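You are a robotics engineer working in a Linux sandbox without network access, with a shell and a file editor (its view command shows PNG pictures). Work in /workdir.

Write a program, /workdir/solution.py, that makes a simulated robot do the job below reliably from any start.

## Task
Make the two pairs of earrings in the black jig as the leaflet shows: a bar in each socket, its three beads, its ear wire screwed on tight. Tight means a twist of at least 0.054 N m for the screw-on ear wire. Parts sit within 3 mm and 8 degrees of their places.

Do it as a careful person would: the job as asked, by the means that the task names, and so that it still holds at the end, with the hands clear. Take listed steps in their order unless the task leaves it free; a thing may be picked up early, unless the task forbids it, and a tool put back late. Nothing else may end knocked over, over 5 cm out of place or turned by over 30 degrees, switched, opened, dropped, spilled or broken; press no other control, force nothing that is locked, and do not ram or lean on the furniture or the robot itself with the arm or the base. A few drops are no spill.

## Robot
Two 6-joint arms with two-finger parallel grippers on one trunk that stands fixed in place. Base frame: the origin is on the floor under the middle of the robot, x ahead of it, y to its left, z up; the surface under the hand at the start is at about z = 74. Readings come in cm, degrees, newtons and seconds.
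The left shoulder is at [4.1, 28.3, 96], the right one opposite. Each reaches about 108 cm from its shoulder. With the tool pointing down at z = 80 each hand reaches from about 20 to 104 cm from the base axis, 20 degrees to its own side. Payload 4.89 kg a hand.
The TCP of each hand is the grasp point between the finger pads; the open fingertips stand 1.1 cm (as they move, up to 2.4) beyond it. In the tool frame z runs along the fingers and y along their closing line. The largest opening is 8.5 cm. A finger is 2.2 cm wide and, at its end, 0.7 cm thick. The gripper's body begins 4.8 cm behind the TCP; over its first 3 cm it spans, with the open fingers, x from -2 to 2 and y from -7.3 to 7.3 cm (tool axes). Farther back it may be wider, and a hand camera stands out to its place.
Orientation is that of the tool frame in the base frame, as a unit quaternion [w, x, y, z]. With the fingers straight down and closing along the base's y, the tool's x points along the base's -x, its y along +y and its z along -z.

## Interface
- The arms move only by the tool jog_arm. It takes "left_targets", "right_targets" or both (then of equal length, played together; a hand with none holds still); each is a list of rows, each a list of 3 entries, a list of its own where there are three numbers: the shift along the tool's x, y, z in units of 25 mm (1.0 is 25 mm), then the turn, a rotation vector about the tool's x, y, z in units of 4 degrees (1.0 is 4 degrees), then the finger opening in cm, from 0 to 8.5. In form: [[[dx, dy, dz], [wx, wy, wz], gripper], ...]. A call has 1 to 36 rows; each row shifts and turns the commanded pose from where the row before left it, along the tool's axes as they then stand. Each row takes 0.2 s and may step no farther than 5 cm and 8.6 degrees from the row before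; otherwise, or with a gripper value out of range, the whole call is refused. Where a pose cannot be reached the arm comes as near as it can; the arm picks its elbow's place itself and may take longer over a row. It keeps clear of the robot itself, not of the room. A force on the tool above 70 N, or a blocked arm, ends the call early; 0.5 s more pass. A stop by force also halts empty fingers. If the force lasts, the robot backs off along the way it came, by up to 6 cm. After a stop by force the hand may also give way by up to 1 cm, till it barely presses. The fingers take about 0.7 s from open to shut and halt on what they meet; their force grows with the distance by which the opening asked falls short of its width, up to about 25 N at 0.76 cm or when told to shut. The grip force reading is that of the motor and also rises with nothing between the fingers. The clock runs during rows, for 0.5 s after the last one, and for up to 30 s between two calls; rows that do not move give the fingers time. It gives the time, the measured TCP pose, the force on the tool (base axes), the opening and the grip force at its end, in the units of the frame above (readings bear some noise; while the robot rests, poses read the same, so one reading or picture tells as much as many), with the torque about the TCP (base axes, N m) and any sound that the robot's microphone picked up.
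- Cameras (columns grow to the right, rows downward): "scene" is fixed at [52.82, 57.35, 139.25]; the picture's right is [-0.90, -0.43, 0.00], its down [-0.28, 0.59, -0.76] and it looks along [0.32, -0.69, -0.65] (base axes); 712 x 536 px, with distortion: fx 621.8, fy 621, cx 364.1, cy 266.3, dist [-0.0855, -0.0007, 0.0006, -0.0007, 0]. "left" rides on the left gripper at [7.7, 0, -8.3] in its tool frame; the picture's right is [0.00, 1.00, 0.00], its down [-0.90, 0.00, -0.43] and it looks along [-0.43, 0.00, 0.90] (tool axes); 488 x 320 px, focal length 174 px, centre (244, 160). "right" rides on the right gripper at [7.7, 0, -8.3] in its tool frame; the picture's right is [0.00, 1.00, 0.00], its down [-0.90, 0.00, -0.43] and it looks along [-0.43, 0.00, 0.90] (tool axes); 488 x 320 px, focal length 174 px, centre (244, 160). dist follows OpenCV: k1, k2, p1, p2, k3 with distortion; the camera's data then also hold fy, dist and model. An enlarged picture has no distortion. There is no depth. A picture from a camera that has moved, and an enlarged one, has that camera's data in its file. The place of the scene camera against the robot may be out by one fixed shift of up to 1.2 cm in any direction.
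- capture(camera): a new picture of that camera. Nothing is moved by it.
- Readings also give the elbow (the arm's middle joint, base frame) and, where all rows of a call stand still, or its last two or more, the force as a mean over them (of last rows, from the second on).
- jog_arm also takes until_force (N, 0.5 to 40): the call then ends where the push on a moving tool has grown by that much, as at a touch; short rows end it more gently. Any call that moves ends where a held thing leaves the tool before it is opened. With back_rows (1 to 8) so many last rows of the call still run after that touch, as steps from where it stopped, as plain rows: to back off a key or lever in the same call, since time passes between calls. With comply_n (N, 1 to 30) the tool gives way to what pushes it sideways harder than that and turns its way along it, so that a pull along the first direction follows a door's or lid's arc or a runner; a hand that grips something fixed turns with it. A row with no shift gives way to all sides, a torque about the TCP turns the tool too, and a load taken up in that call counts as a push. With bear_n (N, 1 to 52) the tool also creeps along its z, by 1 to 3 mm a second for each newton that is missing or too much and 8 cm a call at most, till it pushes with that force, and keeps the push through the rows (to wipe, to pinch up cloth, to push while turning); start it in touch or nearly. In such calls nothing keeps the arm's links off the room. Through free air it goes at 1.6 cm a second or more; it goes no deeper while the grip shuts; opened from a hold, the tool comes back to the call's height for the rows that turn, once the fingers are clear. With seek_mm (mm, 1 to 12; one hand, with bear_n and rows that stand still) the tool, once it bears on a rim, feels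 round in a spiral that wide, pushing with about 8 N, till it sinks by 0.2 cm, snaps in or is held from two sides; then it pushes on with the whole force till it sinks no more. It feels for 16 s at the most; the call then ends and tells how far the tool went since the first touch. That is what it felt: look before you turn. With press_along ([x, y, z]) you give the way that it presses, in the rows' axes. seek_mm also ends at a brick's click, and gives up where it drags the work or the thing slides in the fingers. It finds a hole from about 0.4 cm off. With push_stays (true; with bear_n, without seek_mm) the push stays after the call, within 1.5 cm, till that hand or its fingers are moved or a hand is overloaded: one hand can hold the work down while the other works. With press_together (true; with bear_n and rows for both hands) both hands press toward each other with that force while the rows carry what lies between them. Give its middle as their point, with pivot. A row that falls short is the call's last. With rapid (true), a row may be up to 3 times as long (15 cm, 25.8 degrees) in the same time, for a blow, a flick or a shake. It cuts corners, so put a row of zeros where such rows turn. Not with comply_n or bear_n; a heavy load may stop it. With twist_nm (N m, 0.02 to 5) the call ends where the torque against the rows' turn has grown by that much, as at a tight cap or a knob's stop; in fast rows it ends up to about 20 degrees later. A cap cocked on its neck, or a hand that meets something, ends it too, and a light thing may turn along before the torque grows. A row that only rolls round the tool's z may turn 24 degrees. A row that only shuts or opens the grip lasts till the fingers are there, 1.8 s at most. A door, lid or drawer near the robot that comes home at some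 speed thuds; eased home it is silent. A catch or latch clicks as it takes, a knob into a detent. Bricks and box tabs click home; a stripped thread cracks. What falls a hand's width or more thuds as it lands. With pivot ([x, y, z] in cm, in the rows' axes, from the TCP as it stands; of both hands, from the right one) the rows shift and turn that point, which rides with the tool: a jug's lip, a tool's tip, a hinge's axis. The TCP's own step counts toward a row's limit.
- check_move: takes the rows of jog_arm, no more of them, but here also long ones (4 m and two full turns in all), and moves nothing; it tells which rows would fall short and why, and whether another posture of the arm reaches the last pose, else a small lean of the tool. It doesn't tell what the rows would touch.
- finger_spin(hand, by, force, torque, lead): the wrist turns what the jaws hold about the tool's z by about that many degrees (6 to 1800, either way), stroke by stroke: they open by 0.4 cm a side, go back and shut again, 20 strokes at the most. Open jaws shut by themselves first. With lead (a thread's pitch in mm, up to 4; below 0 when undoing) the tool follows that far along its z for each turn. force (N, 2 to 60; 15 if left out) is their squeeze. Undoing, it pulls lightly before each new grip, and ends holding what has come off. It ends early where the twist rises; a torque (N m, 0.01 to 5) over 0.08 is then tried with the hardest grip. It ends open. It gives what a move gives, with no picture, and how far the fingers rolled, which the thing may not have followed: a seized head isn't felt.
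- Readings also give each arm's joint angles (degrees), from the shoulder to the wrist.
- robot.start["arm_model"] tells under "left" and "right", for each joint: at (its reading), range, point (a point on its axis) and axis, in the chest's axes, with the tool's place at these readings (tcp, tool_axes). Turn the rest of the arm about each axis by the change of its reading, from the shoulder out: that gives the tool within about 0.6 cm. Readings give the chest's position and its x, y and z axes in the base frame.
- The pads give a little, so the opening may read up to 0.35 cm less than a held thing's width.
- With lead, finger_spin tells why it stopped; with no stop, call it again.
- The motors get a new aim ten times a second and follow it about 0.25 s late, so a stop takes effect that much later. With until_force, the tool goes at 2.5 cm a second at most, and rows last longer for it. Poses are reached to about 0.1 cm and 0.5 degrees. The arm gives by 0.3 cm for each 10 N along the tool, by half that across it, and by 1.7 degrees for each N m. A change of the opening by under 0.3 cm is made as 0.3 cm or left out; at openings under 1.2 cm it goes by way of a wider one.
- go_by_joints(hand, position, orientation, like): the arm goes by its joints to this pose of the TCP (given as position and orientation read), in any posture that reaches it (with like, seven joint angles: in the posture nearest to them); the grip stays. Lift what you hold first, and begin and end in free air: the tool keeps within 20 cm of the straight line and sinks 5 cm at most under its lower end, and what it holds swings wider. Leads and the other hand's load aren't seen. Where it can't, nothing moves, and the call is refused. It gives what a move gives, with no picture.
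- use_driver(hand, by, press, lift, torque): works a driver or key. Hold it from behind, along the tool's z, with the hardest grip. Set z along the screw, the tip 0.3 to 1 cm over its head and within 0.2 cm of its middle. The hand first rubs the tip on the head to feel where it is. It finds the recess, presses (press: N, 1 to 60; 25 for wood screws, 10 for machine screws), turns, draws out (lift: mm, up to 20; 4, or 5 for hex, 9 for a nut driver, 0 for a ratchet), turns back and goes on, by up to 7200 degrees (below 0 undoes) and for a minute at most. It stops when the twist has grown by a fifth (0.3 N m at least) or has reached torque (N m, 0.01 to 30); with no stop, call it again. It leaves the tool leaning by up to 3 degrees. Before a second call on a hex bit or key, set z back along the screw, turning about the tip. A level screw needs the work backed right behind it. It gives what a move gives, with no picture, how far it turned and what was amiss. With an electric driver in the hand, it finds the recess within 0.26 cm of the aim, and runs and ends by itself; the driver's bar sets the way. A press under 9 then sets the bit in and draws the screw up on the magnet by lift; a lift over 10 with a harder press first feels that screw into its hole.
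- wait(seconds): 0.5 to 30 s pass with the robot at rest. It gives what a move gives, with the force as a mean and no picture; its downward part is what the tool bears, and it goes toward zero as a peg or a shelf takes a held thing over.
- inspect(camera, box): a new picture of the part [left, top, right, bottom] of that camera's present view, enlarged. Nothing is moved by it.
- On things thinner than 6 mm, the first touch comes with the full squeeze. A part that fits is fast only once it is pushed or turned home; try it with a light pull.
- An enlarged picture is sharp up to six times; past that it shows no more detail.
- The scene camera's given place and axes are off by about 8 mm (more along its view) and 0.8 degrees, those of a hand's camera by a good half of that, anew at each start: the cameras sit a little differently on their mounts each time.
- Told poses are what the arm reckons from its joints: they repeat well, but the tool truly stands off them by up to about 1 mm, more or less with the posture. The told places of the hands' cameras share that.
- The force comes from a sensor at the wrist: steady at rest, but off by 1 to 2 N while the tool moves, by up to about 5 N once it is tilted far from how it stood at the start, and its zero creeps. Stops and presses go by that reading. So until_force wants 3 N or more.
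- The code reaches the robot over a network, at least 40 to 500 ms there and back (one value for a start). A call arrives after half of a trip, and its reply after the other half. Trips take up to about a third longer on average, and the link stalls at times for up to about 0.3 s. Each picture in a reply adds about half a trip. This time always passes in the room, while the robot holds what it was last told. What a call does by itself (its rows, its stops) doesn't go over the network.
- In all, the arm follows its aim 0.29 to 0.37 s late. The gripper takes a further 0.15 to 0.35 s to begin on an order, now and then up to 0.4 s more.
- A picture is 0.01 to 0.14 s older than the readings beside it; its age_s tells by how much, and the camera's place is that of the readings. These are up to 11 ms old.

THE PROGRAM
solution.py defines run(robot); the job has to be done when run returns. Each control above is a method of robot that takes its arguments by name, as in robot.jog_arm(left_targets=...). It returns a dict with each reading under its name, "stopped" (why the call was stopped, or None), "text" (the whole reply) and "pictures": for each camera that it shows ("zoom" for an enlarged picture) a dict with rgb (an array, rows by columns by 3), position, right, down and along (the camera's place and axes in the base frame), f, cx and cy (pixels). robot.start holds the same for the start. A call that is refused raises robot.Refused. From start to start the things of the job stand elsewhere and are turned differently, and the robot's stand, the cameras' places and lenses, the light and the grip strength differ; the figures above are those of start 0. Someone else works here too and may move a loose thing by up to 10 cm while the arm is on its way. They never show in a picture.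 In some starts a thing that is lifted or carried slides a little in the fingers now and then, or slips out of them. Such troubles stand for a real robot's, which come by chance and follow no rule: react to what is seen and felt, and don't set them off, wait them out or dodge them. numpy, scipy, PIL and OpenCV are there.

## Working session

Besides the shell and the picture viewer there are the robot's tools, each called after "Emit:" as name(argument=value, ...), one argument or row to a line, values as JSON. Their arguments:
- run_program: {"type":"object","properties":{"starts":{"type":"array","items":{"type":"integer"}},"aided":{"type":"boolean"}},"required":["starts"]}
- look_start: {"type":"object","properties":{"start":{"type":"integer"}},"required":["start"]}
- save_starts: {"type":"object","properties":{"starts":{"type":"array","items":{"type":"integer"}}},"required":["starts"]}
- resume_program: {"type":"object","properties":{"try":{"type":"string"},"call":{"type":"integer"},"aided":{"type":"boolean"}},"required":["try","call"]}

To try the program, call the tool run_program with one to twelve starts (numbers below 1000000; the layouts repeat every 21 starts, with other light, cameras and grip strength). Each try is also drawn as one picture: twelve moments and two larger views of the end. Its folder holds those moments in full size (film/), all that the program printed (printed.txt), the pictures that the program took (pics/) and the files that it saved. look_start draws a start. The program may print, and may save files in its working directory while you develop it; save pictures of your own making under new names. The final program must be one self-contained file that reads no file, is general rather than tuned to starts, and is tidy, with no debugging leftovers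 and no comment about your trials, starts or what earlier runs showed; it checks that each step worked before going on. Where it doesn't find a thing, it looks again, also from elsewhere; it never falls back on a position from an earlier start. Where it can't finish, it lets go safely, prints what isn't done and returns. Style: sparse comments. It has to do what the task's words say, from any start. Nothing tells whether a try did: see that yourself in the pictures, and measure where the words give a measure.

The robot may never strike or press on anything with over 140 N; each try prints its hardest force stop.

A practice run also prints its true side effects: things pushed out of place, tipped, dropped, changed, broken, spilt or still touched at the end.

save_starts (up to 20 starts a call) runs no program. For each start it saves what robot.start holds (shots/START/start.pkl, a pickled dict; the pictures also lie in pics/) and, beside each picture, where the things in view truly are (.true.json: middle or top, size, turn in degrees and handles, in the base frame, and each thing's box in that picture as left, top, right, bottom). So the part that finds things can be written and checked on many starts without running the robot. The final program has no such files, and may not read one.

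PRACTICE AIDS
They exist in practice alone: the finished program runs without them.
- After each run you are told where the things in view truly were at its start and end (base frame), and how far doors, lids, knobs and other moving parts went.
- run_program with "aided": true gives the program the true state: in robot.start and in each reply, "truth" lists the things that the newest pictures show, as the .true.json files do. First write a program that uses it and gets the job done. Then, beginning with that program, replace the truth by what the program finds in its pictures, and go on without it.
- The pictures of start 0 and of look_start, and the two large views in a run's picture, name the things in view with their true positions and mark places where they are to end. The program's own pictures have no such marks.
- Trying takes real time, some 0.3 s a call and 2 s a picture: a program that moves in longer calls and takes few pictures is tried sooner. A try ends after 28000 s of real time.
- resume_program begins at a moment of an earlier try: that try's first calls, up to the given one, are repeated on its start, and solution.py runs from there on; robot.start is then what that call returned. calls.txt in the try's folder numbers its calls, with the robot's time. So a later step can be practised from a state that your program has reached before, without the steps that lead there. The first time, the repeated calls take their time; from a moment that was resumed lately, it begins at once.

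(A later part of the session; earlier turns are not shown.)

```bash
cd /workdir; cat src/d_shapes.py src/e_fit.py
```

```text
def ring(radius, z, sides=24, phase=0):
    return radius * heading(phase + np.arange(sides) * 360 / sides) + z * UP


def loop(radius, z, sides=16, facing=UP):
    points = ring(radius, z, sides)
    return np.vstack([points, points[:1]]), facing, 0


def chain(a, b, radius, spacing):
    """Balls (x, y, z, radius) along a line."""
    points = np.linspace(a, b, int(norm(np.subtract(a, b)) / spacing) + 2)
    return np.c_[points, np.full(len(points), radius)]


def attitudes(tilts, yaws, spins):
    return [turn([0, 0, yaw]) @ turn([0, tilt, 0]) @ turn([0, 0, spin]) for tilt, yaw, spin in product(tilts, yaws, spins)]


class Shape:
    """A part's edges: the outlines and creases of convex bodies, and lines (points, side they show from, offset)."""

    def __init__(self, bodies, lines=(), crease=16):
        edges = [(a, b, np.array([side, side]), True, offset) for line, side, offset in lines for a, b in zip(line, line[1:])]
        for body in map(np.vstack, bodies):
            hull = ConvexHull(body)
            for i, beside in enumerate(hull.neighbors):
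                for j in beside[beside > i]:
                    normals = hull.equations[[i, j], :3]
                    if angle(*normals) > 1:
                        edges.append((*body[np.intersect1d(*hull.simplices[[i, j]])], normals, angle(*normals) > crease, 0))
        rows = []
        for a, b, *rest in edges:
            count = max(round(norm(b - a) / .13), 1)
            rows += [(a + (k + .5) / count * (b - a), (b - a) / count, *rest) for k in range(count)]
        self.points, self.steps, self.normals, self.sharp, self.offsets = map(np.array, zip(*rows))

    def height(self, R):
        """How far its centre is above the floor that it rests on."""
        return -(self.points @ R[2]).min()

    def seen(self, view, centre, R):
        """The edges in view: their points, pixels, normals in the picture and lengths."""
        facing = self.normals @ (R.T @ (view.p - centre)) >= (self.normals * self.points[:, None]).sum(-1)
        shown = facing.any(1) & (self.sharp | ~facing.all(1))
        points = self.points[shown] @ R.T + centre
        pixels = view.pixel(points)
        steps = view.pixel(points + self.steps[shown] @ R.T) - pixels
        normals, scale = unit(steps)[:, ::-1] * [-1, 1], view.scale(centre)
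        return points, pixels + scale * self.offsets[shown, None] * normals, normals, norm(steps) / scale


@dataclass(eq=False)
class Kind:
    shape: Shape
    balls: np.ndarray
    lying: list
    width: float
    spins: range
    grips: range
    either_way: bool
    sure: float

    @property
    def standing(self):
        return attitudes([0], [0], self.spins)


HOOK = np.array([(x, 0, z) for x, z in [(0, 1.27), *((.475 - .475 * c, 2.04 + .475 * s) for c, s, _ in heading(
    np.arange(0, 181, 18))), (.89, 1.37), (.95, 1.11), (1.12, .88)]])
BEAD = Kind(
    Shape([[ring(r, s * z, 8, phase) for r, z, phase in ((.8, .235, 0), (.61, .52, 22.5), (.37, .79, 0)) for s in (1, -1)]],
          [loop(.19, s * .79, 8, s * UP) for s in (1, -1)], crease=5),
    np.array([(0, 0, 0, .82)]), attitudes([25, 45, 57, 70, 90], range(0, 360, 8), [0, 22.5]),
    width=1.5, spins=range(0, 45, 6), grips=range(22, 360, 45), either_way=True, sure=.55)
RONDELLE = Kind(
    Shape([[ring(.61, .38), ring(.61, -.38)]], [loop(r, s * z, 16, s * UP) for r, z in ((.255, .39), (.165, .31)) for s in (1, -1)]),
    np.array([(0, 0, 0, .66)]), attitudes([25, 45, 90], range(0, 360, 15), [0]),
    width=1.2, spins=range(1), grips=range(0, 360, 15), either_way=True, sure=.77)
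WIRE = Kind(
    Shape([[ring(.6, -.45), ring(.6, .44), ring(.13, .745)]], [(HOOK, np.zeros(3), side * .03) for side in (1, -1)]),
    np.vstack([(0, 0, 0, .72), np.c_[HOOK, np.full(len(HOOK), .08)], (0, 0, 1.65, .08), (.92, 0, 1.7, .08)]),
    attitudes([66, 78, 90, 100], range(0, 360, 6), [80, -80]) + attitudes([90], range(0, 360, 6), range(120, 241, 30)),
    width=1.2, spins=range(0, 360, 10), grips=range(0, 360, 180), either_way=False, sure=.63)
BAR = Kind(
    Shape([[ring(.7, -.55, 6), ring(.7, .35, 6), ring(.45, .55, 6)], [ring(.105, .55), ring(.105, 5.05)]]),
    np.vstack([(0, 0, 0, .85), chain((0, 0, 1), (0, 0, 5), .12, .3)]),
    attitudes([90, 97], range(0, 360, 4), [0, 30]),
    width=.2, spins=range(0, 60, 10), grips=range(0, 360, 15), either_way=False, sure=.64)
ON_FLOOR, IN_PLACE, IN_FINGERS = np.diag([9, 9, .06]), np.diag([.12, .12, .06]), np.diag([.045, .1, .13])
SOCKET = Shape([], [loop(1.055, 0, 36), loop(.75, 0, 6)])
KINDS = dict(bar=BAR, pink=BEAD, purple=BEAD, teal=BEAD, rondelle=RONDELLE, wire=WIRE)


@dataclass(eq=False)
class Part:
    """A part, in the jig's frame or, while it is held, in the tool's. Till it is seen from close, its turn is a guess."""
    name: str
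    centre: np.ndarray
    R: np.ndarray
    seen: bool = False

    @property
    def kind(self):
        return KINDS[self.name]

    def balls(self):
        return np.c_[self.kind.balls[:, :3] @ self.R.T + self.centre, self.kind.balls[:, 3]]

    def into(self, pose):
        return Part(self.name, pose.R.T @ (self.centre - pose.p), pose.R.T @ self.R)

    def out_of(self, pose):
        return Part(self.name, pose.R @ self.centre + pose.p, pose.R @ self.R)


def edge_field(view, point, width):
    """Each pixel's edge direction as a doubled angle, evened out in strength and spread over width."""
    image = np.log(view.image + 25)
    gx, gy = (cv2.Sobel(image, -1, *axis, scale=1 / 8) for axis in ((1, 0), (0, 1)))
    xx, yy, xy = ((a * b).sum(-1) * view.clear for a, b in ((gx, gx), (gy, gy), (gx, gy)))
    field = np.dstack([xx - yy, 2 * xy]) / (.6 * blur(xx + yy, 2.5) + .4 * (xx + yy) + 1.5e-4)[..., None]
    field[[0, -1]] = field[:, [0, -1]] = 0
    return blur(field, max(width * view.scale(point), .6))


def edge_strength(field, pixels, normals):
    along = sample(field, pixels)
    return along[..., 0] * (normals[:, 0] ** 2 - normals[:, 1] ** 2) + along[..., 1] * 2 * normals[:, 0] * normals[:, 1]


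def scan(shape, view, field, centre, R, shifts):
    """The mean edge strength at the best of the shifted places, and that place."""
    _, pixels, normals, lengths = shape.seen(view, centre, R)
    places = centre + shifts @ view.across(centre)
    scores = edge_strength(field, pixels + (view.pixel(places) - view.pixel(centre))[:, None], normals) @ lengths
    return scores.max() / lengths.sum(), places[scores.argmax()]


def settle(shape, views, fields, centres, R, floor, stiffness):
    """Draws the shape onto the edges, with one turn for all views and a place for each."""
    centres, size = np.array(centres), 3 + 2 * len(views)
    for reach in (.1, .08, .06, .045, .035, .03):
        rows, pulls = [block_diag(stiffness, .3 * np.eye(size - 3))], [np.zeros(size)]
        for k, (view, field) in enumerate(zip(views, fields)):
            if floor is not None:
                centres[k] = view.on_level(view.pixel(centres[k]), floor + shape.height(R))
            points, pixels, normals, lengths = shape.seen(view, centres[k], R)
            offsets = np.linspace(-2, 2, 17) * reach
            probes = pixels + view.scale(centres[k]) * offsets[:, None, None] * normals
            off, strength = snap(edge_strength(field, probes, normals).T, offsets, reach)
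            weight = np.sqrt(lengths / (1 + (2 * off / reach) ** 2)) * strength.clip(0, 1)
            push = np.c_[normals, -(normals * (pixels - view.centre)).sum(1) / view.f] @ view.R.T
            row = np.zeros((len(points), size))
            row[:, :3], row[:, 3 + 2 * k:5 + 2 * k] = np.cross(points - centres[k], push), push @ view.across(centres[k]).T
            rows.append(row * weight[:, None])
            pulls.append(off * weight)
        step = np.linalg.lstsq(np.vstack(rows), np.concatenate(pulls), rcond=None)[0]
        R = turn(np.degrees(step[:3])) @ R
        centres += [shift @ view.across(centre) for view, centre, shift in zip(views, centres, step[3:].reshape(-1, 2))]
    shares = []
    for view, field, centre in zip(views, fields, centres):
        _, pixels, normals, lengths = shape.seen(view, centre, R)
        in_sight = max((sample(view.clear, pixels) * view.shows(pixels, 0)) @ lengths, .6 * lengths.sum())
        shares.append(np.clip(edge_strength(field, pixels, normals) / .4, -1, 1) @ lengths / in_sight)
    return np.mean(shares), centres, R


def disc(radius):
    steps = np.linspace(-radius, radius, 2 * int(radius / .09) + 3)
    return np.array([point for point in product(steps, steps) if norm(point) < 1.05 * radius])


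def fit_shape(shape, views, near, radius, turns, slack, floor, stiffness):
    """Finds the shape within radius of near; gives a score, its centre and its turn.

    What the views leave open is taken from near and the floor, which may be out by the columns of slack."""
    coarse, fine = ([edge_field(view, near, width) for view in views] for width in (.05, .015))
    wide, narrow = disc(radius), disc(.17)

    def resting(R):
        return near if floor is None else np.r_[near[:2], floor + shape.height(R)]

    found = sorted(((*scan(shape, views[0], coarse[0], resting(R), R, wide), R) for R in turns), key=lambda f: -f[0])
    better = []
    for _, centre, R in found[:60]:
        if floor is not None:
            centre = views[0].on_level(views[0].pixel(centre), resting(R)[2])
        scores, centres = zip(*(scan(shape, view, field, centre, R, narrow) for view, field in zip(views, coarse)))
        better.append((np.mean(scores), centres, R))
    score, centres, R = max((settle(shape, views, fine, centres, R, floor, stiffness)
                             for _, centres, R in sorted(better, key=lambda f: -f[0])[:8]), key=lambda f: f[0])
    rows = [view.across(centre) / .02 for view, centre in zip(views, centres)] + [np.linalg.inv(slack)]
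    pulls = [row @ centre for row, centre in zip(rows, [*centres, resting(R)])]
    return score, np.linalg.lstsq(np.vstack(rows), np.concatenate(pulls), rcond=None)[0], R


def fit_part(kind, views, near, radius, slack, floor, expected, others, margin):
    """Fits a part with the expected tilt, unless one of the other turns suits the pictures better by the margin."""
    axis = expected[0][:, 2]
    found = fit_shape(kind.shape, views, near, radius, expected, slack, floor, 8 * np.eye(3) - 7.85 * np.outer(axis, axis))
    if others:
        other = fit_shape(kind.shape, views, near, radius, others, slack, floor, .15 * np.eye(3))
        if other[0] > found[0] + margin:
            return other
    return found


def floor_at(point):
    x, y = np.asarray(point)[..., 0], np.asarray(point)[..., 1]
    on_tray = (x > TRAY_FRONT) & (x < TRAY_BACK) & (abs(y) < TRAY_SIDE)
    return np.select([(abs(x) < JIG_HALF[0]) & (abs(y) < JIG_HALF[1]), on_tray], [JIG_TOP, TRAY], TABLE)


def spots(view, middle, half):
    """Where something small stands out from the floor near middle, the plainest first."""
    x, y = np.meshgrid(*(m + np.arange(-h - 2, h + 2, .1) for m, h in zip(middle, half)), indexing='ij')
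    grid = np.stack([x, y, 0 * x], -1)
    grid[..., 2] = floor_at(grid) + .6
    pixels = view.pixel(grid)
    image = sample(view.image, pixels)
    grounds = [median_filter(image, size, mode='mirror') for size in ((41, 1, 1), (1, 41, 1))]
    odd = np.min([abs(image - ground).sum(-1) / (ground.sum(-1) + 60) for ground in grounds], 0)
    size = blur(np.clip(odd / .15, 0, 1) ** 2 * sample(view.clear, pixels) * view.shows(pixels), 3.5)
    peaks = (size == maximum_filter(size, 9)) & (size > .27) & (abs(grid[..., :2] - middle[:2]) < half).all(-1)
    return grid[peaks][np.argsort(-size[peaks])]


def colour_at(view, point):
    """The colour of the bead at the point; None if there is no bead."""
    mean = sample(view.image, view.pixel(point + disc(.45) @ view.across(point))).mean(0)
    hue, saturation, _ = cv2.cvtColor(mean[None, None], cv2.COLOR_RGB2HSV)[0, 0]
    return next((name for name in HUES if abs(wrap(hue - HUES[name])) < 30 and saturation > .24), None)
```

```bash
cd /workdir; cat src/f_bench.py src/g_find.py
```

```text
def rims(inset, z):
    """Points along the tray's four sides."""
    front, back, side = TRAY_FRONT + inset, TRAY_BACK - inset, TRAY_SIDE - inset
    ends = [(front, -side, z), (front, side, z), (back, side, z), (back, -side, z)]
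    return [np.linspace(a, b, 150) for a, b in zip(ends, np.roll(ends, 1, 0))]


def on_leaflet(across, up):
    return np.stack(np.broadcast_arrays(.52 * up, across, .854 * up), -1)


def leaflet_balls(foot=Frame((13.5, 0, TABLE)), half=29.5):
    """The leaflet and its stand; by default, all the room that they may take."""
    rows = [on_leaflet([-half, half], up) * [1, 1, raised] for up in np.arange(0, 31, 1.5) for raised in (0, 1)]
    return np.vstack([chain(*foot.place(row), 1, 1.5) for row in rows])


def furniture():
    """The tray's rim and pegs and the jig, as balls."""
    balls = [np.c_[rim, np.full(len(rim), .35)] for rim in rims(.3, RIM - .3)]
    balls += [chain((*peg, TRAY + .2), (*peg, TRAY + .5), .12, 1) for peg in PEGS]
    balls += [chain((x, -9.4, JIG_TOP - .4), (x, 9.4, JIG_TOP - .4), .4, .7) for x in np.linspace(-2.6, 2.6, 6)]
    balls += [np.c_[ring(.85, -.2, 12) + (0, y, 0), np.full(12, .22)] for y in SOCKETS]
    return np.vstack(balls)


def gap(pose, opening, balls, load=None):
    """How near the hand, or the part in it, comes to any of the balls."""
    local = (balls[:, :3] - pose.p) @ pose.R
    near = norm(local - [0, 0, -8]) < 18 + balls[:, 3]
    local, boxes = local[near], hand_boxes(opening)[:, :, None]
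    folded = np.c_[local[:, 0], abs(local[:, 1]), local[:, 2]]
    gaps = norm(np.maximum(np.maximum(boxes[:, 0] - folded, folded - boxes[:, 1]), 0))
    if load:
        held = load.balls()[:, None]
        gaps = np.vstack([gaps, norm(local - held[..., :3]) - held[..., 3]])
    return np.min(gaps - balls[near, 3], initial=9)


class Bench:
    """The arms, the parts, and the ways that the hands can take among them."""

    def __init__(self, arms):
        self.arms, self.fixed, self.leaflet = arms, furniture(), leaflet_balls()
        self.loose = [Part('bar', np.array([*place, TRAY + .55]), np.eye(3)) for place in HOLDERS]
        self.stacks, self.tight, self.in_doubt = [[] for _ in SOCKETS], set(), False

    def parts(self):
        return self.loose + sum(self.stacks, [])

    def other(self, arm):
        return self.arms[arm is self.arms[0]]

    def nearest_arm(self, point):
        return min(self.arms, key=lambda arm: apart(point, arm.base))

    def balls(self, without=()):
        return np.vstack([self.fixed, self.leaflet] + [part.balls() for part in self.parts() if part not in without])

    def elbow_room(self, arm, pose):
        """The room between an arm's links and the table, the walls and the leaflet."""
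        line = arm.solve(pose)[3]
        x, y, z = line.T
        return min(z.min() - TABLE - 1, BACK_WALL - x.max(), y.min() - SIDE_WALL, cdist(line, self.leaflet[:, :3]).min()) - 7

    def allows(self, arm, pose):
        """Whether the arm reaches the pose, with its links and its camera clear."""
        camera = pose.p + pose.R @ CAMERA
        return arm.reaches(pose, LEAST_BEND, 170) and camera[2] > floor_at(camera) + 2 and self.elbow_room(arm, pose) > 2

    def travel(self, arm, goal):
        """Goes up, across and down, as low as is clear."""
        other = self.other(arm)
        balls = np.vstack([self.balls(), chain(other.p - 6 * other.R[:, 2], other.p - 22 * other.R[:, 2], 5, 3)])
        start, goal, opening = arm.pose, arm.solve(goal)[0], max(arm.grip, arm.opening)

        def clear(a, b, margin):
            count = int(max(norm(b.p - a.p), abs(b.yaw - a.yaw) / 8)) + 2
            way = (a.toward(b, s) for s in np.linspace(0, 1, count))
            return all(gap(pose, opening, balls, arm.load) > margin and arm.reaches(pose, 2)
                       and self.elbow_room(arm, pose) > elbow_margin for pose in way)

        leaving, arriving = (min(gap(pose, opening, balls, arm.load) - .1, 1) for pose in (start, goal))
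        elbow_margin = min(self.elbow_room(arm, start), self.elbow_room(arm, goal), 2) - .8
        for rise in (0, 1.5, 3, 5, 7, 9, 12, 15, 18, 22, 26):
            level = min(start.p[2], goal.p[2]) + rise
            a, b = (arm.within_reach(pose.at_height(level)) if level > pose.p[2] else pose for pose in (start, goal))
            if clear(a, b, 1.2) and (a is start or clear(start, a, leaving)) and (b is goal or clear(b, goal, arriving)):
                stops = [pose for pose in (a, b) if pose not in (start, goal)]
                return arm.go(*stops, goal, settle=1, brisk=not arm.load)
        raise Trouble('the hand has no clear way')

    def park(self, arm):
        if norm(arm.p - arm.home.p) > 1:
            self.travel(arm, arm.home)

    def look(self, arm, point, span, distance, yaw, tilt=0, aside=12):
        """A picture of the point from a free pose, in which it lies so many degrees aside of the fingers' way."""
        balls = self.balls()
        for back, extra in product(range(0, 13, 3), range(0, 50, 4)):
            in_tool = CAMERA + (distance + back) * turn([0, -aside, 0]) @ UP
            pose = Pose.holding(point, in_tool, yaw, tilt * heading(yaw) + extra * arm.outward(point))
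            if arm.reaches(pose):
                if self.allows(arm, pose) and gap(pose, arm.grip, balls) > 1.5:
                    self.park(self.other(arm))
                    self.travel(arm, pose)
                    return arm.inspect(point, span)
                distance += .7
        return None


def find_jig(robot):
    """The jig in the base frame, to a centimetre or two."""
    for camera in ('scene', 'left', 'right', 'scene'):
        score, jig = search_jig(View(robot.capture(camera=camera)['pictures'][camera]))
        if score > .14:
            return jig
    raise Trouble('the jig was not found')


def locate_jig(bench, arm):
    for swing in (0, 40, -40):
        view = bench.look(arm, np.zeros(3), 34, 27, bearing(-arm.base) + swing, 8)
        if view:
            found, _, agree = fit_jig([view], arm.fix, False)
            if agree > .6:
                return arm.adopt(found)
    raise Trouble('the jig was not recognised from close')


def locate_leaflet(bench):
    """Finds the white sheet by its foot and sides."""
    point = np.array([16, 0, TABLE])
    view = bench.look(bench.nearest_arm(point), point, 80, 34, 0, 20, 15)
    if view is None:
        return
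    across, up = np.linspace(-20, 20, 20), np.linspace(1, 12, 10)
    outside, inside = (np.vstack([on_leaflet(across, inset), on_leaflet(21 - inset, up), on_leaflet(inset - 21, up)])
                       for inset in (-.5, .4))

    def contrast(foot):
        paper, table = sample(view.image[..., 2], view.pixel(foot.place([inside, outside])))
        return np.mean(np.clip(np.log((paper + 10) / (table + 10)) / .3, -1, 1))

    places = product(np.arange(13, 21, .4), np.arange(-12, 12, .4), np.arange(-14, 14, 1.4))
    foot = max((Frame((x, y, TABLE), yaw) for x, y, yaw in places), key=contrast)
    note('leaflet', foot.origin, foot.yaw, round(contrast(foot), 2), foot=(foot.origin, foot.yaw))  #DBG
    bench.leaflet = leaflet_balls(foot, 21) if contrast(foot) > .6 else leaflet_balls()


def relocate(bench):
    """Finds the jig anew, in case it was pushed."""
    for arm in bench.arms:
        bench.park(arm)
    jig = find_jig(arm.robot)
    for arm in bench.arms:
        found = Frame(arm.jig.local(jig.origin) * [1, 1, 0], wrap(jig.yaw - arm.jig.yaw))
        if norm(found.origin) > 3.5 or abs(found.yaw) > 9:
            arm.adopt(found)
    for arm in bench.arms:
        locate_jig(bench, arm)
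    locate_leaflet(bench)


def calibrate(bench, arm):
    """Learns how the hand's camera sits on its mount, from views of the jig all round."""
    for _ in range(3):
        locate_jig(bench, arm)
        views = []
        for distance, swing, tilt in ((19, 45, 0), (23, 95, 5), (20, 20, 35), (17, 0, 15), (20, -45, 15), (23, -95, 5), (24, 0, 0)):
            views.append(bench.look(arm, np.zeros(3), 21, distance, bearing(-arm.base) + swing, tilt))
        found, fix, agree = fit_jig([view for view in views if view], arm.fix, True)
        if agree > .8 and sum(map(bool, views)) >= 4:
            arm.fix = fix
            arm.adopt(found)
            note('cal', arm.name, arm.jig.origin, round(arm.jig.yaw, 2), fix, round(agree, 2), origin=arm.jig.origin, yaw=arm.jig.yaw, fix=fix)  #DBG
            return
    raise Trouble('the hand camera could not be calibrated')


def upright(R):
    return turn([0, 0, bearing(R[:, 0])])


def examine(bench, near, guess=None):
    """Looks from above and aslant; gives the part that lies there, or None."""
    arm = bench.nearest_arm(near)
    ahead = bearing(arm.outward(near))
    floors = set(floor_at(near + ring(.8, 0, 4)))
    for yaw in (ahead + np.clip(arm.pose.yaw - ahead, -50, 50), ahead + 90):
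        views = [bench.look(arm, near, 6 if guess in HUES else 11, 17, yaw, 0, aside) for aside in (3, 28)]
        views, doubt = [view for view in views if view], 0
        if not views:
            continue
        colour = colour_at(views[0], near)
        suspects = {guess, *missing(bench)} & set(SILVER)
        for name in [colour] if colour else sorted(SILVER, key=lambda name: name != guess):
            kind = KINDS[name]
            if kind is BAR:
                if name not in suspects:
                    continue
                for view, rim in product(views, map(np.vstack, zip(rims(0, TABLE), rims(.3, RIM), rims(.6, TRAY)))):
                    view.hide(rim[apart(rim, near) < 8], 5)
            score, centre, R = max((fit_part(kind, views, near, .8 if colour else 1.4, ON_FLOOR, floor, kind.standing, kind.lying, .09)
                                    for floor in floors), key=lambda found: found[0])
            note('  ex', name, round(score, 2), centre, round(angle(R[:, 2], UP)), quiet=True)  #DBG
            if score > (min(kind.sure, .66) if suspects == {name} else kind.sure):
                return Part(name, centre, R @ turn([180 * (kind.either_way and R[2, 2] < 0), 0, 0]), True)
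            doubt = max(doubt, score / kind.sure)
        if doubt < .75:
            break
    return None


def missing(bench):
    wanted = [name for names, _ in STEPS for name in names]
    for part in bench.parts():
        if part.name in wanted:
            wanted.remove(part.name)
    return wanted


def register(bench, part):
    if part:
        bench.loose = [other for other in bench.loose if apart(part.centre, other.centre) > .7] + [part]


def survey(bench, near=None, thorough=False):
    """Looks over the tray and the table round it, from near outward, till no part is missing."""
    inner = [(x, y) for k, y in enumerate((-28, -9.3, 9.3, 28)) for x in (6, -6, -19)[::(-1) ** k]]
    outer = [(x, y) for x, y in product((18, 6, -6, -19), (42, 28, 9.3, -9.3, -28, -42)) if (x, y) not in inner]
    cells = inner if near is None else sorted(inner + outer, key=lambda cell: apart(near[:2], cell) + 8 * (cell in outer))
    rounds = [(cells if thorough else cells[:12], 0)] + [(inner, 150), (inner, -70)] * thorough
    for cell, yaw in ((np.array([*cell, TRAY]), yaw) for cells, yaw in rounds for cell in cells):
        if not missing(bench):
            return
        arm = bench.nearest_arm(cell)
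        view = bench.look(arm, cell, 40 if yaw else 32, 25, yaw, 0, 10)
        if view is None:
            continue
        for part in bench.parts():
            if part not in bench.loose or part.kind is BAR:
                view.hide(part.kind.shape.points @ part.R.T + part.centre, 8)
        view.hide(bench.leaflet[:, :3], 8)
        for y in SOCKETS:
            view.hide(np.vstack([ring(1.1, 0), ring(1.1, JIG_TOP)]) + (0, y, 0), 2)
        for place in spots(view, cell, (7.5, 10.3)):
            known = np.vstack([(0, 0, 99, 0)] + [part.balls() for part in bench.loose])
            fixed = (abs(place[:2]) < (3.5, 10.2)).all() or min(apart(HOLDERS, place[:2])) < 1.5
            if place[0] < TABLE_FRONT or fixed and not thorough or (norm(known[:, :3] - place) - known[:, 3]).min() < .6:
                continue
            colour = colour_at(view, place)
            if colour:
                part = Part(colour, place + .2 * UP, np.eye(3))
            else:
                part = examine(bench, place) if thorough or set(SILVER) & set(missing(bench)) else None
            note('spot', place[:2], colour, part and part.name, quiet=True)  #DBG
            if part and all(apart(part.centre, other.centre) > .7 for other in bench.loose):
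                bench.loose.append(part)
```

```bash
cd /workdir; cat src/h_plan.py src/i_handle.py
```

```text
def leaning(point, in_tool, yaw, tilt):
    return Pose.holding(point, in_tool, yaw, tilt * heading(yaw))


def top_up(held):
    """A held bead with the end that faces the hand counted as its top."""
    return Part(held.name, held.centre, held.R @ turn([180 * (held.kind.either_way and held.R[2, 2] > 0), 0, 0]))


def erecting(held, point, yaw):
    """The pose in which the held part stands upright at the point."""
    axis = Pose(point, yaw).R @ held.R[:, 2]
    return Pose.holding(point, held.centre, yaw, unit(axis * [1, 1, 0]) * angle(axis, UP))


def place_of(step, socket):
    return np.array([0, SOCKETS[socket], STEPS[step][1]])


def slide(step):
    """How far a part goes down from where it meets the socket, or the bar's tip."""
    return (.55 if step == 0 else BAR_TIP + KINDS[STEPS[step][0][0]].shape.height(np.eye(3))) - STEPS[step][1]


def crowding(room):
    return 5 * max(.55 - room, 0)


def placing(bench, arm, held, socket, near_yaw=None):
    """The best pose in which the held part sits in its place, as (cost, pose); None if there is none."""
    step, held = len(bench.stacks[socket]), top_up(held)
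    seat, balls = place_of(step, socket), bench.balls(bench.stacks[socket])
    level = erecting(held, seat, 0)
    if norm(level.lean) > 58:
        return None
    # The bar's hexagon has to match the socket's, and the first bead's flats face along the row for the hand that will hold it.
    phase, period = ((0, 60), (22.5, 45), (0, 15))[min(step, 2)]
    first = phase - bearing(held.out_of(level).R[:, 0])
    best = None
    for yaw in first + np.arange(0, 360, period):
        pose = erecting(held, seat, yaw)
        if bench.allows(arm, pose) and arm.reaches(pose.moved((slide(step) + .9) * UP), LEAST_BEND - 3):
            pose, roll, bend, _ = arm.solve(pose)
            room = gap(pose, held.kind.width + 1.4, balls)
            cost = crowding(room) + abs(roll) / 400 + max(20 - bend, 0) / 15 + (norm(level.lean) / 45) ** 2 + max(-level.lean[0], 0) / 90
            cost += 0 if near_yaw is None else abs(pose.yaw - near_yaw) / 20
            if room > .2 and (best is None or cost < best[0]):
                best = cost, pose
    return best


@dataclass
class Grasp:
    cost: float
    arm: Arm
    pose: Pose
    width: float
    opening: float
    seat: Pose = None


def holds_on(part):
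    """Where the fingers can close on a part, as (point, yaws, width, how far off the pads' middle the point may be).

    All but the first only serve to lay it elsewhere."""
    kind, axis, both = part.kind, part.R[:, 2], np.array([0, 180])
    if axis[2] > .96:
        yield part.centre + 3 * axis * (kind is BAR), bearing(part.R[:, 0]) + np.array(kind.grips), kind.width, .8
        return
    yield part.centre + 1.7 * axis * (kind is BAR), bearing(axis) + both, kind.width, .8
    whole = kind.shape.points @ part.R.T + part.centre
    pieces = [whole, whole[norm(whole - part.centre) < .8]] if kind is WIRE else [whole]
    for points, yaw in product(pieces, bearing(axis) + np.arange(18, 170, 12)):
        depths = points @ heading(yaw + 90)
        a, b = points[depths > depths.max() - .03].mean(0), points[depths < depths.min() + .03].mean(0)
        skew = abs((a - b) @ heading(yaw))
        if angle(unit(a - b), heading(yaw + 90)) < 24 and skew < 1.3:
            yield np.r_[(a + b)[:2] / 2, min(a[2], b[2])], yaw + both, np.ptp(depths), .92 - skew / 2
    if kind is WIRE:
        yield part.centre + part.R @ (.475, 0, 1.9), bearing(axis) + both, 1.05, .8


def grasps(bench, part, point, yaws, width, leeway):
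    """The ways to close the fingers on that point, as (least cost, Grasp), the handiest first."""
    floor = floor_at(part.centre)
    floor = max(floor + np.clip(part.centre[2] - part.kind.shape.height(part.R) - floor, -.15, .15), floor_at(point) - .15)
    tip, ways = FINGERTIP - max(width - 1.3, 0) ** 2 / 30, []
    for tilt, edge, depth in product((0, 6, 12, 20, 28, 36, 45, 52), (0, .62 * leeway, leeway), (.6, .45, .32, .2, .08)):
        lean = np.radians(tilt)
        low = point[2] - floor - depth * np.cos(lean) - (1.1 - edge) * np.sin(lean)
        if low > .13 and (part.R[2, 2] > .96 or depth > .15):
            cost = (tilt / 45) ** 2 + tilt / 90 + .9 * edge + .3 / (depth + .1) * (.6 - depth)
            ways += [(cost + .3 * (side > 0 < tilt), side * tilt, (side * edge, 0, tip - depth))
                     for side in ((1, -1) if tilt or edge else (1,))]
    balls, outline = bench.balls([part]), part.kind.shape.points[::3] @ part.R.T + part.centre
    balls, outline = balls[apart(balls[:, :3], part.centre) < 26], np.c_[outline, np.zeros(len(outline))]
    for least, tilt, in_tool in sorted(ways):
        for arm, yaw in product(bench.arms, yaws):
            pose = leaning(point, in_tool, yaw, tilt)
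            if not arm.reaches(pose.moved(hover_height(part) * UP), LEAST_BEND - 3):
                continue
            if part.kind is WIRE and gap(pose, width + .3, outline) < .13:
                continue
            room, opening = max((min(gap(pose, width + slack, balls), slack / 1.8), width + slack) for slack in (1.3, .9, .5))
            room = min(room, gap(pose, width, balls) + .03)
            tips = corners(np.array([(-1.1, -opening / 2 - .7, tip), (1.1, opening / 2 + .7, tip)])) @ pose.R.T + pose.p
            if room > .06 and (tips[:, 2] > floor_at(tips) - .05).all() and bench.allows(arm, pose):
                pose, roll, bend, _ = arm.solve(pose)
                cost = least + crowding(room) + abs(roll) / 400 + max(20 - bend, 0) / 15 + apart(point, arm.base) / 40 - 1.2
                yield least, Grasp(cost, arm, pose, width, max(opening, 1.3))


def hover_height(part):
    return 3.6 if part.kind in (BAR, WIRE) and part.R[2, 2] > .9 else 2.6


def plan(bench, part, socket, tried):
    """The best grasp from which the part can go straight to its place, or else any that can lay it elsewhere."""
    direct, any_way, known = None, None, {}
    for rank, hold in enumerate(holds_on(part)):
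        for least, grasp in grasps(bench, part, *hold):
            if direct and (rank or least + .3 > direct.cost):
                return direct
            if rank and any_way and least > any_way.cost:
                break
            failures = sum(apart(grasp.pose.p, old.p) < 1.5 and abs(wrap(grasp.pose.yaw - old.yaw, 180)) < 20 for old in tried)
            if failures > 1:
                continue
            grasp.cost += 2 * failures + bool(rank) + 2 * (part.kind is WIRE and grasp.width < WIRE.width)
            if any_way is None or grasp.cost < any_way.cost:
                any_way = grasp
            if rank or direct and grasp.cost > direct.cost:
                continue
            held = part.into(grasp.pose)
            key = grasp.arm, *np.round(top_up(held).R[:, 2], 1), part.kind is BAR and round(bearing(held.R[:, 0]) % 60 / 4)
            if key not in known:
                known[key] = placing(bench, grasp.arm, held, socket)
            if known[key] and (direct is None or grasp.cost + known[key][0] < direct.cost):
                direct = replace(grasp, cost=grasp.cost + known[key][0], seat=known[key][1])
    return direct or any_way


def dragging(bench, part):
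    """The arm, the pose and the way by which shut fingertips can draw a hemmed-in part into the open."""
    balls, own = bench.balls([part]), part.balls()[:, None]
    balls = balls[apart(balls[:, :3], part.centre) < 26]

    def room(by):
        return min((norm(own[..., :3] + by - balls[:, :3]) - own[..., 3] - balls[:, 3]).min(), 1.2)

    way = max(1.8 * heading(np.arange(0, 360, 15)), key=lambda way: room(.2 * way) + room(.5 * way) + room(way))
    top, options = part.centre + (part.kind.shape.height(part.R) - .1) * UP, []
    for arm, yaw, (tilt, edge) in product(bench.arms, range(0, 360, 15), ((0, 0), (0, .7), (0, -.7), (12, .9), (24, .9))):
        pose = leaning(top, (edge, 0, FINGERTIP), yaw, tilt)
        clear = min(gap(pose, 0, balls), gap(pose.moved(way), 0, balls))
        if clear > .05 and all(bench.allows(arm, pose.moved(by)) for by in (way, 2 * UP)):
            pose, roll, _, _ = arm.solve(pose)
            cost = crowding(clear + .3) + tilt / 12 + abs(edge) + abs(roll) / 400 + apart(top, arm.base) / 80
            options.append((cost - abs(pose.R[:, 0] @ way) / 6, arm, pose))
    if not options:
        raise LookupError(f'the {part.name} cannot be grasped')
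    return *min(options, key=lambda option: option[0])[1:], way


def laying(bench, arm, held, tilt):
    """A pose that lays the held part on a free patch of the tray, its top toward the robot."""
    balls = bench.balls()
    toward_robot = bearing(bench.arms[0].base + bench.arms[1].base)
    options = []
    for x, y, yaw in product((-7, -9.5, -12), np.arange(-9, 10, 3), range(0, 360, 20)):
        part = held.out_of(leaning((x, y, 0), held.centre, yaw, tilt))
        part.centre[2] = TRAY + part.kind.shape.height(part.R)
        pose = leaning(part.centre, held.centre, yaw, tilt)
        if bench.allows(arm, pose):
            room = min(gap(pose, arm.opening + 1.6, balls) + 1.5, (apart(balls[:, :3], part.centre) - balls[:, 3]).min(), 4.5)
            astray = abs(wrap(bearing(part.R[:, 2]) - toward_robot)) / 60 * (part.R[2, 2] < .9)
            options.append((room - astray - abs(arm.solve(pose)[1]) / 200 - abs(y) / 30, pose))
    if not options:
        raise Trouble('there is nowhere to lay the part')
    return max(options, key=lambda option: option[0])[1]


def near_turns(part):
    """The part's own turn, and those that a slight roll about its axis would give."""
    rolls = range(-20, 21, 10) if part.kind in (WIRE, BAR) else range(-18, 25, 6) if part.kind is BEAD else [0]
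    return [part.R @ turn([0, 0, roll]) for roll in rolls]


def span(part):
    """The middle and the width of a picture that shows the whole part."""
    return part.centre + part.R[:, 2] * {BAR: 1.5, WIRE: 1}.get(part.kind, 0), 8 if part.kind in (BAR, WIRE) else 5.5


def recheck(arm, part, turns=None, others=(), radius=.4, view=None, slack=IN_PLACE):
    """Looks at a part where it should be; gives a score and the part as seen."""
    view = view or arm.inspect(*span(part))
    score, centre, R = fit_part(part.kind, [view], part.centre, radius, slack, None, turns or near_turns(part), others, .06)
    note('  re', part.name, round(score, 2), centre - part.centre, round(angle(R[:, 2], part.R[:, 2])), part=(part.name, part.centre, part.R), found=(centre, R), quiet=True)  #DBG
    return score, Part(part.name, centre, R, True)


def holds(arm):
    return arm.opening > .03


def review_load(arm):
    """Sees how the part lies in the fingers; tells whether it is there, and has not slid too far to be placed."""
    part = arm.load.out_of(arm.pose)
    cocks = (-10, 0, 10) if part.kind in (RONDELLE, BEAD) else (0,)
    others = [turn(arm.R @ [cock, pitch, 0]) @ R for cock, pitch, R in product(cocks, range(-32, 33, 8), near_turns(part))]
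    score, seen = recheck(arm, part, others=others * (part.kind is not BAR), radius=.9, slack=arm.R @ IN_FINGERS)
    note('held', round(score, 2), seen.into(arm.pose).centre - arm.load.centre, np.degrees(seen.into(arm.pose).R[:2, 2] - arm.load.R[:2, 2]), quiet=True)  #DBG
    if score > .42:
        arm.load = seen.into(arm.pose)
    return score > .42 and norm(seen.centre - part.centre) < .2 and angle(seen.R[:, 2], part.R[:, 2]) < 17


def pick(bench, part, grasp):
    arm = grasp.arm
    bench.park(bench.other(arm))
    arm.grip = grasp.opening
    bench.travel(arm, grasp.pose.moved(hover_height(part) * UP))
    score, seen = recheck(arm, part)
    part.seen = False
    if score < .8 * part.kind.sure:
        raise Trouble(f'the {part.name} is not where it was')
    goal, part.centre = grasp.pose.moved(seen.centre - part.centre), seen.centre
    arm.go(goal.moved(1.4 * UP), settle=1)
    arm.trim(goal.p + 1.4 * UP)
    if arm.feel((goal.p[2] - arm.p[2]) * UP, step=.25):
        blocked = arm.p[2] > goal.p[2] + .3
        arm.shift((hover_height(part) if blocked else .12) * UP)
        if blocked:
            raise Trouble(f'a finger met something on its way to the {part.name}')
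    arm.set_grip(0)
    note('grip', part.name, arm.name, arm.opening, arm.p - goal.p, quiet=True)  #DBG
    least = .7 * grasp.width - .03 if grasp.seat else .03
    if not least < arm.opening < grasp.width + .22 or apart(arm.p, goal.p) > .3:
        arm.set_grip(grasp.opening)
        arm.shift(hover_height(part) * UP)
        raise Trouble(f'the fingers did not close on the {part.name}')
    bench.loose.remove(part)
    arm.load = part.into(arm.pose)
    arm.load.centre[1] = part.into(goal).centre[1]
    arm.load.centre[2] -= .1 * part.kind.either_way
    arm.go(arm.pose.moved(hover_height(part) * UP))


def drag(bench, part):
    arm, pose, way = dragging(bench, part)
    bench.park(bench.other(arm))
    arm.grip = 0
    bench.travel(arm, pose.moved(2 * UP))
    arm.trim(pose.p + 2 * UP)
    if arm.feel(-2.4 * UP, 3):
        note('drag', part.name, arm.name, arm.p - pose.p, way, arm.force)  #DBG
        arm.shift(way, .3, bear_n=4)
        note('dragged', arm.p - pose.p, arm.force, arm.reply['stopped'])  #DBG
        part.centre = part.centre + way / 2
    part.seen = False
    arm.shift(2.5 * UP)
    arm.grip = 3


def let_go(arm):
    """Opens, draws back along the fingers, and gives the part as it was left."""
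    part, width, arm.load = arm.load.out_of(arm.pose), arm.opening, None
    if part.kind is WIRE:
        # The hook's end may rest on a finger's edge, which would drag it along in opening.
        arm.set_grip(width + .35)
        arm.shift(-.6 * arm.R[:, 2] * [1, 1, 0])
    arm.set_grip(width + (1.6 if part.kind is WIRE else 1.3))
    back = arm.pose.moved(-1.5 * arm.R[:, 2])
    top = max(part.balls()[:, 2].max(), BAR_TIP if (abs(part.centre[:2]) < JIG_HALF).all() else TABLE)
    arm.go(back, arm.within_reach(back.at_height(max(back.p[2] + .5, top + FINGERTIP + .7))), settle=1)
    return part


def lay_down(bench, arm, tilt):
    pose = laying(bench, arm, arm.load, tilt)
    bench.travel(arm, pose.moved(2.5 * UP))
    arm.shift(-1.5 * UP)
    arm.feel(-1.5 * UP)
    bench.loose.append(let_go(arm))


def sight_target(bench, arm, socket):
    """A score, and how far from its due place this camera sees the socket or the top of its stack."""
    stack, mouth = bench.stacks[socket], np.array([0, SOCKETS[socket], 0])
    for part in stack[:-3:-1]:
        view = arm.inspect(*span(part))
        view.hide(arm.load.kind.shape.points @ (arm.R @ arm.load.R).T + arm.load.out_of(arm.pose).centre, 2)
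        score, seen = recheck(arm, part, view=view)
        if score > .5 or part is stack[-2:][0]:
            return score, seen.centre - part.centre
    score, centre, _ = fit_shape(SOCKET, [arm.inspect(mouth, 5.5)], mouth, .4, [np.eye(3)], IN_PLACE, None, 8 * np.eye(3))
    note('  socket', round(score, 2), centre - mouth, quiet=True)  #DBG
    return score, centre - mouth


def push_home(arm, seat, way):
    """Lowers the held part gently, and more firmly once it is on the bar; tells whether it may be let go."""
    touched, entered = arm.feel(-1.1 * UP, 4, .08), way - (.7 if way > 1 else .35)
    for force, step in ((6, .25), (10, .1)):
        short = arm.p[2] - seat.p[2]
        note('  push', touched, round(short, 2), arm.force, quiet=True)  #DBG
        if short > .3 and (short < entered or not touched):
            touched = arm.feel(-(short + .8) * UP, force, step)
    short = arm.p[2] - seat.p[2]
    note('push', arm.load.name, touched, round(short, 2), (arm.p - seat.p)[:2], arm.force, quiet=touched and abs(short) < .2)  #DBG
    if not holds(arm):
        raise Trouble('the part left the fingers')
    if touched and abs(short) < (.3 if way > 1 else .23):
        return True
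    if short > entered:
        return False
    place = arm.load.out_of(seat).centre
    return review_load(arm) and apart(arm.load.out_of(arm.pose).centre, place) < .3


def insert(bench, arm, socket, seat):
    """Takes the held part to its place and pushes it home; tells whether it was left there."""
    step = len(bench.stacks[socket])
    way, home, caught = slide(step), False, False
    bench.travel(arm, seat.moved((way + .9) * UP))
    for ahead, aside in ((0, 0), (1, 0), (-1, 0), (0, 1), (0, -1), (1.7, 0), (-1.7, 0)):
        found = review_load(arm) and placing(bench, arm, arm.load, socket, arm.pose.yaw)
        if not caught:
            score, offset = sight_target(bench, arm, socket)
            bench.in_doubt = score < .4
        if bench.in_doubt or not found:
            break
        seat = found[1].moved(offset)
        nudge = (.07 if step == 0 else .12) * (ahead * heading(seat.yaw) + aside * heading(seat.yaw + 90))
        start = seat.moved(nudge).at_height(arm.p[2] if caught else seat.p[2] + way + .3)
        if angle(start.R[:, 2], arm.R[:, 2]) > 4 and not caught:
            arm.go(start.moved(.6 * UP))
        arm.go(start, settle=1)
        arm.trim(start.p)
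        home = push_home(arm, seat, way)
        if home:
            break
        # An ear wire may have caught the thread all the same; lifted far, it would draw the bar out of its socket.
        caught = arm.load.kind is WIRE
        arm.shift((.3 if caught else seat.p[2] + way + .9 - arm.p[2]) * UP)
    else:
        bench.in_doubt = not caught
    if caught and not home:
        note('LEFT in doubt')  #DBG
        arm.feel(-.8 * UP, 4, .08)
    if caught or home:
        part = let_go(arm)
        bench.stacks[socket].append(Part(part.name, place_of(step, socket), upright(part.R)))
    return caught or home


def confirm(bench, arm, socket):
    """Checks that the stack's top part sits in its place, from another side too if in doubt; else takes it off the list."""
    top = bench.stacks[socket][-1]
    askew = attitudes([10, 20], range(0, 360, 45), top.kind.spins[::2]) if top.kind is BAR else ()
    for yaw in (None, 0, 60, -60):
        view = arm.inspect(*span(top)) if yaw is None else bench.look(arm, *span(top), 17, yaw, 25, 10)
        if view:
            score, seen = recheck(arm, top, top.kind.standing, askew, view=view)
            if score > .78 * top.kind.sure and norm(seen.centre - top.centre) < .25 and seen.R[2, 2] > .99:
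                top.R = upright(seen.R)
                return True
    bench.stacks[socket].pop()
    return False


def supply(bench, name, socket):
    """A loose part of that name, seen from close."""
    place = np.array([0, SOCKETS[socket], 0])
    for _ in range(8):
        if name not in [part.name for part in bench.loose]:
            survey(bench, place, thorough=True)
        choice = [part for part in bench.loose if part.name == name]
        if not choice:
            break
        part = min(choice, key=lambda part: norm(part.centre - place - (0, 3 * place[1], 0)))
        if part.seen:
            return part
        found = examine(bench, part.centre, name)
        bench.loose.remove(part)
        register(bench, found)
        if not found or found.name != name:
            note('not there', name, part.centre)  #DBG
            survey(bench, part.centre)
    raise LookupError(f'no {name} is to be found')


def add_part(bench, socket):
    name, tried = STEPS[len(bench.stacks[socket])][0][socket], []
    for _ in range(14):
        part = supply(bench, name, socket)
        grasp = plan(bench, part, socket, tried)
        if grasp is None:
            drag(bench, part)
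            continue
        arm, tilt = grasp.arm, grasp.pose.lean @ heading(grasp.pose.yaw)
        note('plan', name, socket, arm.name, part.centre, f'lies {angle(part.R[:, 2], UP):.0f} tilt {tilt:.0f}', part.into(grasp.pose).centre, grasp.opening, f'{grasp.cost:.1f}', grasp.seat and (round(grasp.seat.yaw), round(norm(grasp.seat.lean))), 't', arm.reply['time_s'], quiet=bool(grasp.seat))  #DBG
        try:
            pick(bench, part, grasp)
            if grasp.seat and insert(bench, arm, socket, grasp.seat):
                if confirm(bench, arm, socket):
                    return
                raise Trouble(f'the {name} did not stay in its place')
            note('LAY DOWN', name, socket)  #DBG
            lay_down(bench, arm, tilt)
            if bench.in_doubt:
                relocate(bench)
                bench.in_doubt = False
                if bench.stacks[socket] and not confirm(bench, arm, socket):
                    return
        except Trouble:
            note('TROUBLE', name, socket, _tb.format_exc().splitlines()[-1], arm.reply['stopped'], arm.opening)  #DBG
            tried.append(grasp.pose)
            if arm.load:
                arm.set_grip(0)
                if holds(arm):
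                    lay_down(bench, arm, tilt)
            arm.load, hand = None, arm.p
            if name in missing(bench):
                register(bench, examine(bench, part.centre, name))
            survey(bench, hand)
    raise LookupError(f'the {name} would not go into its place')
```

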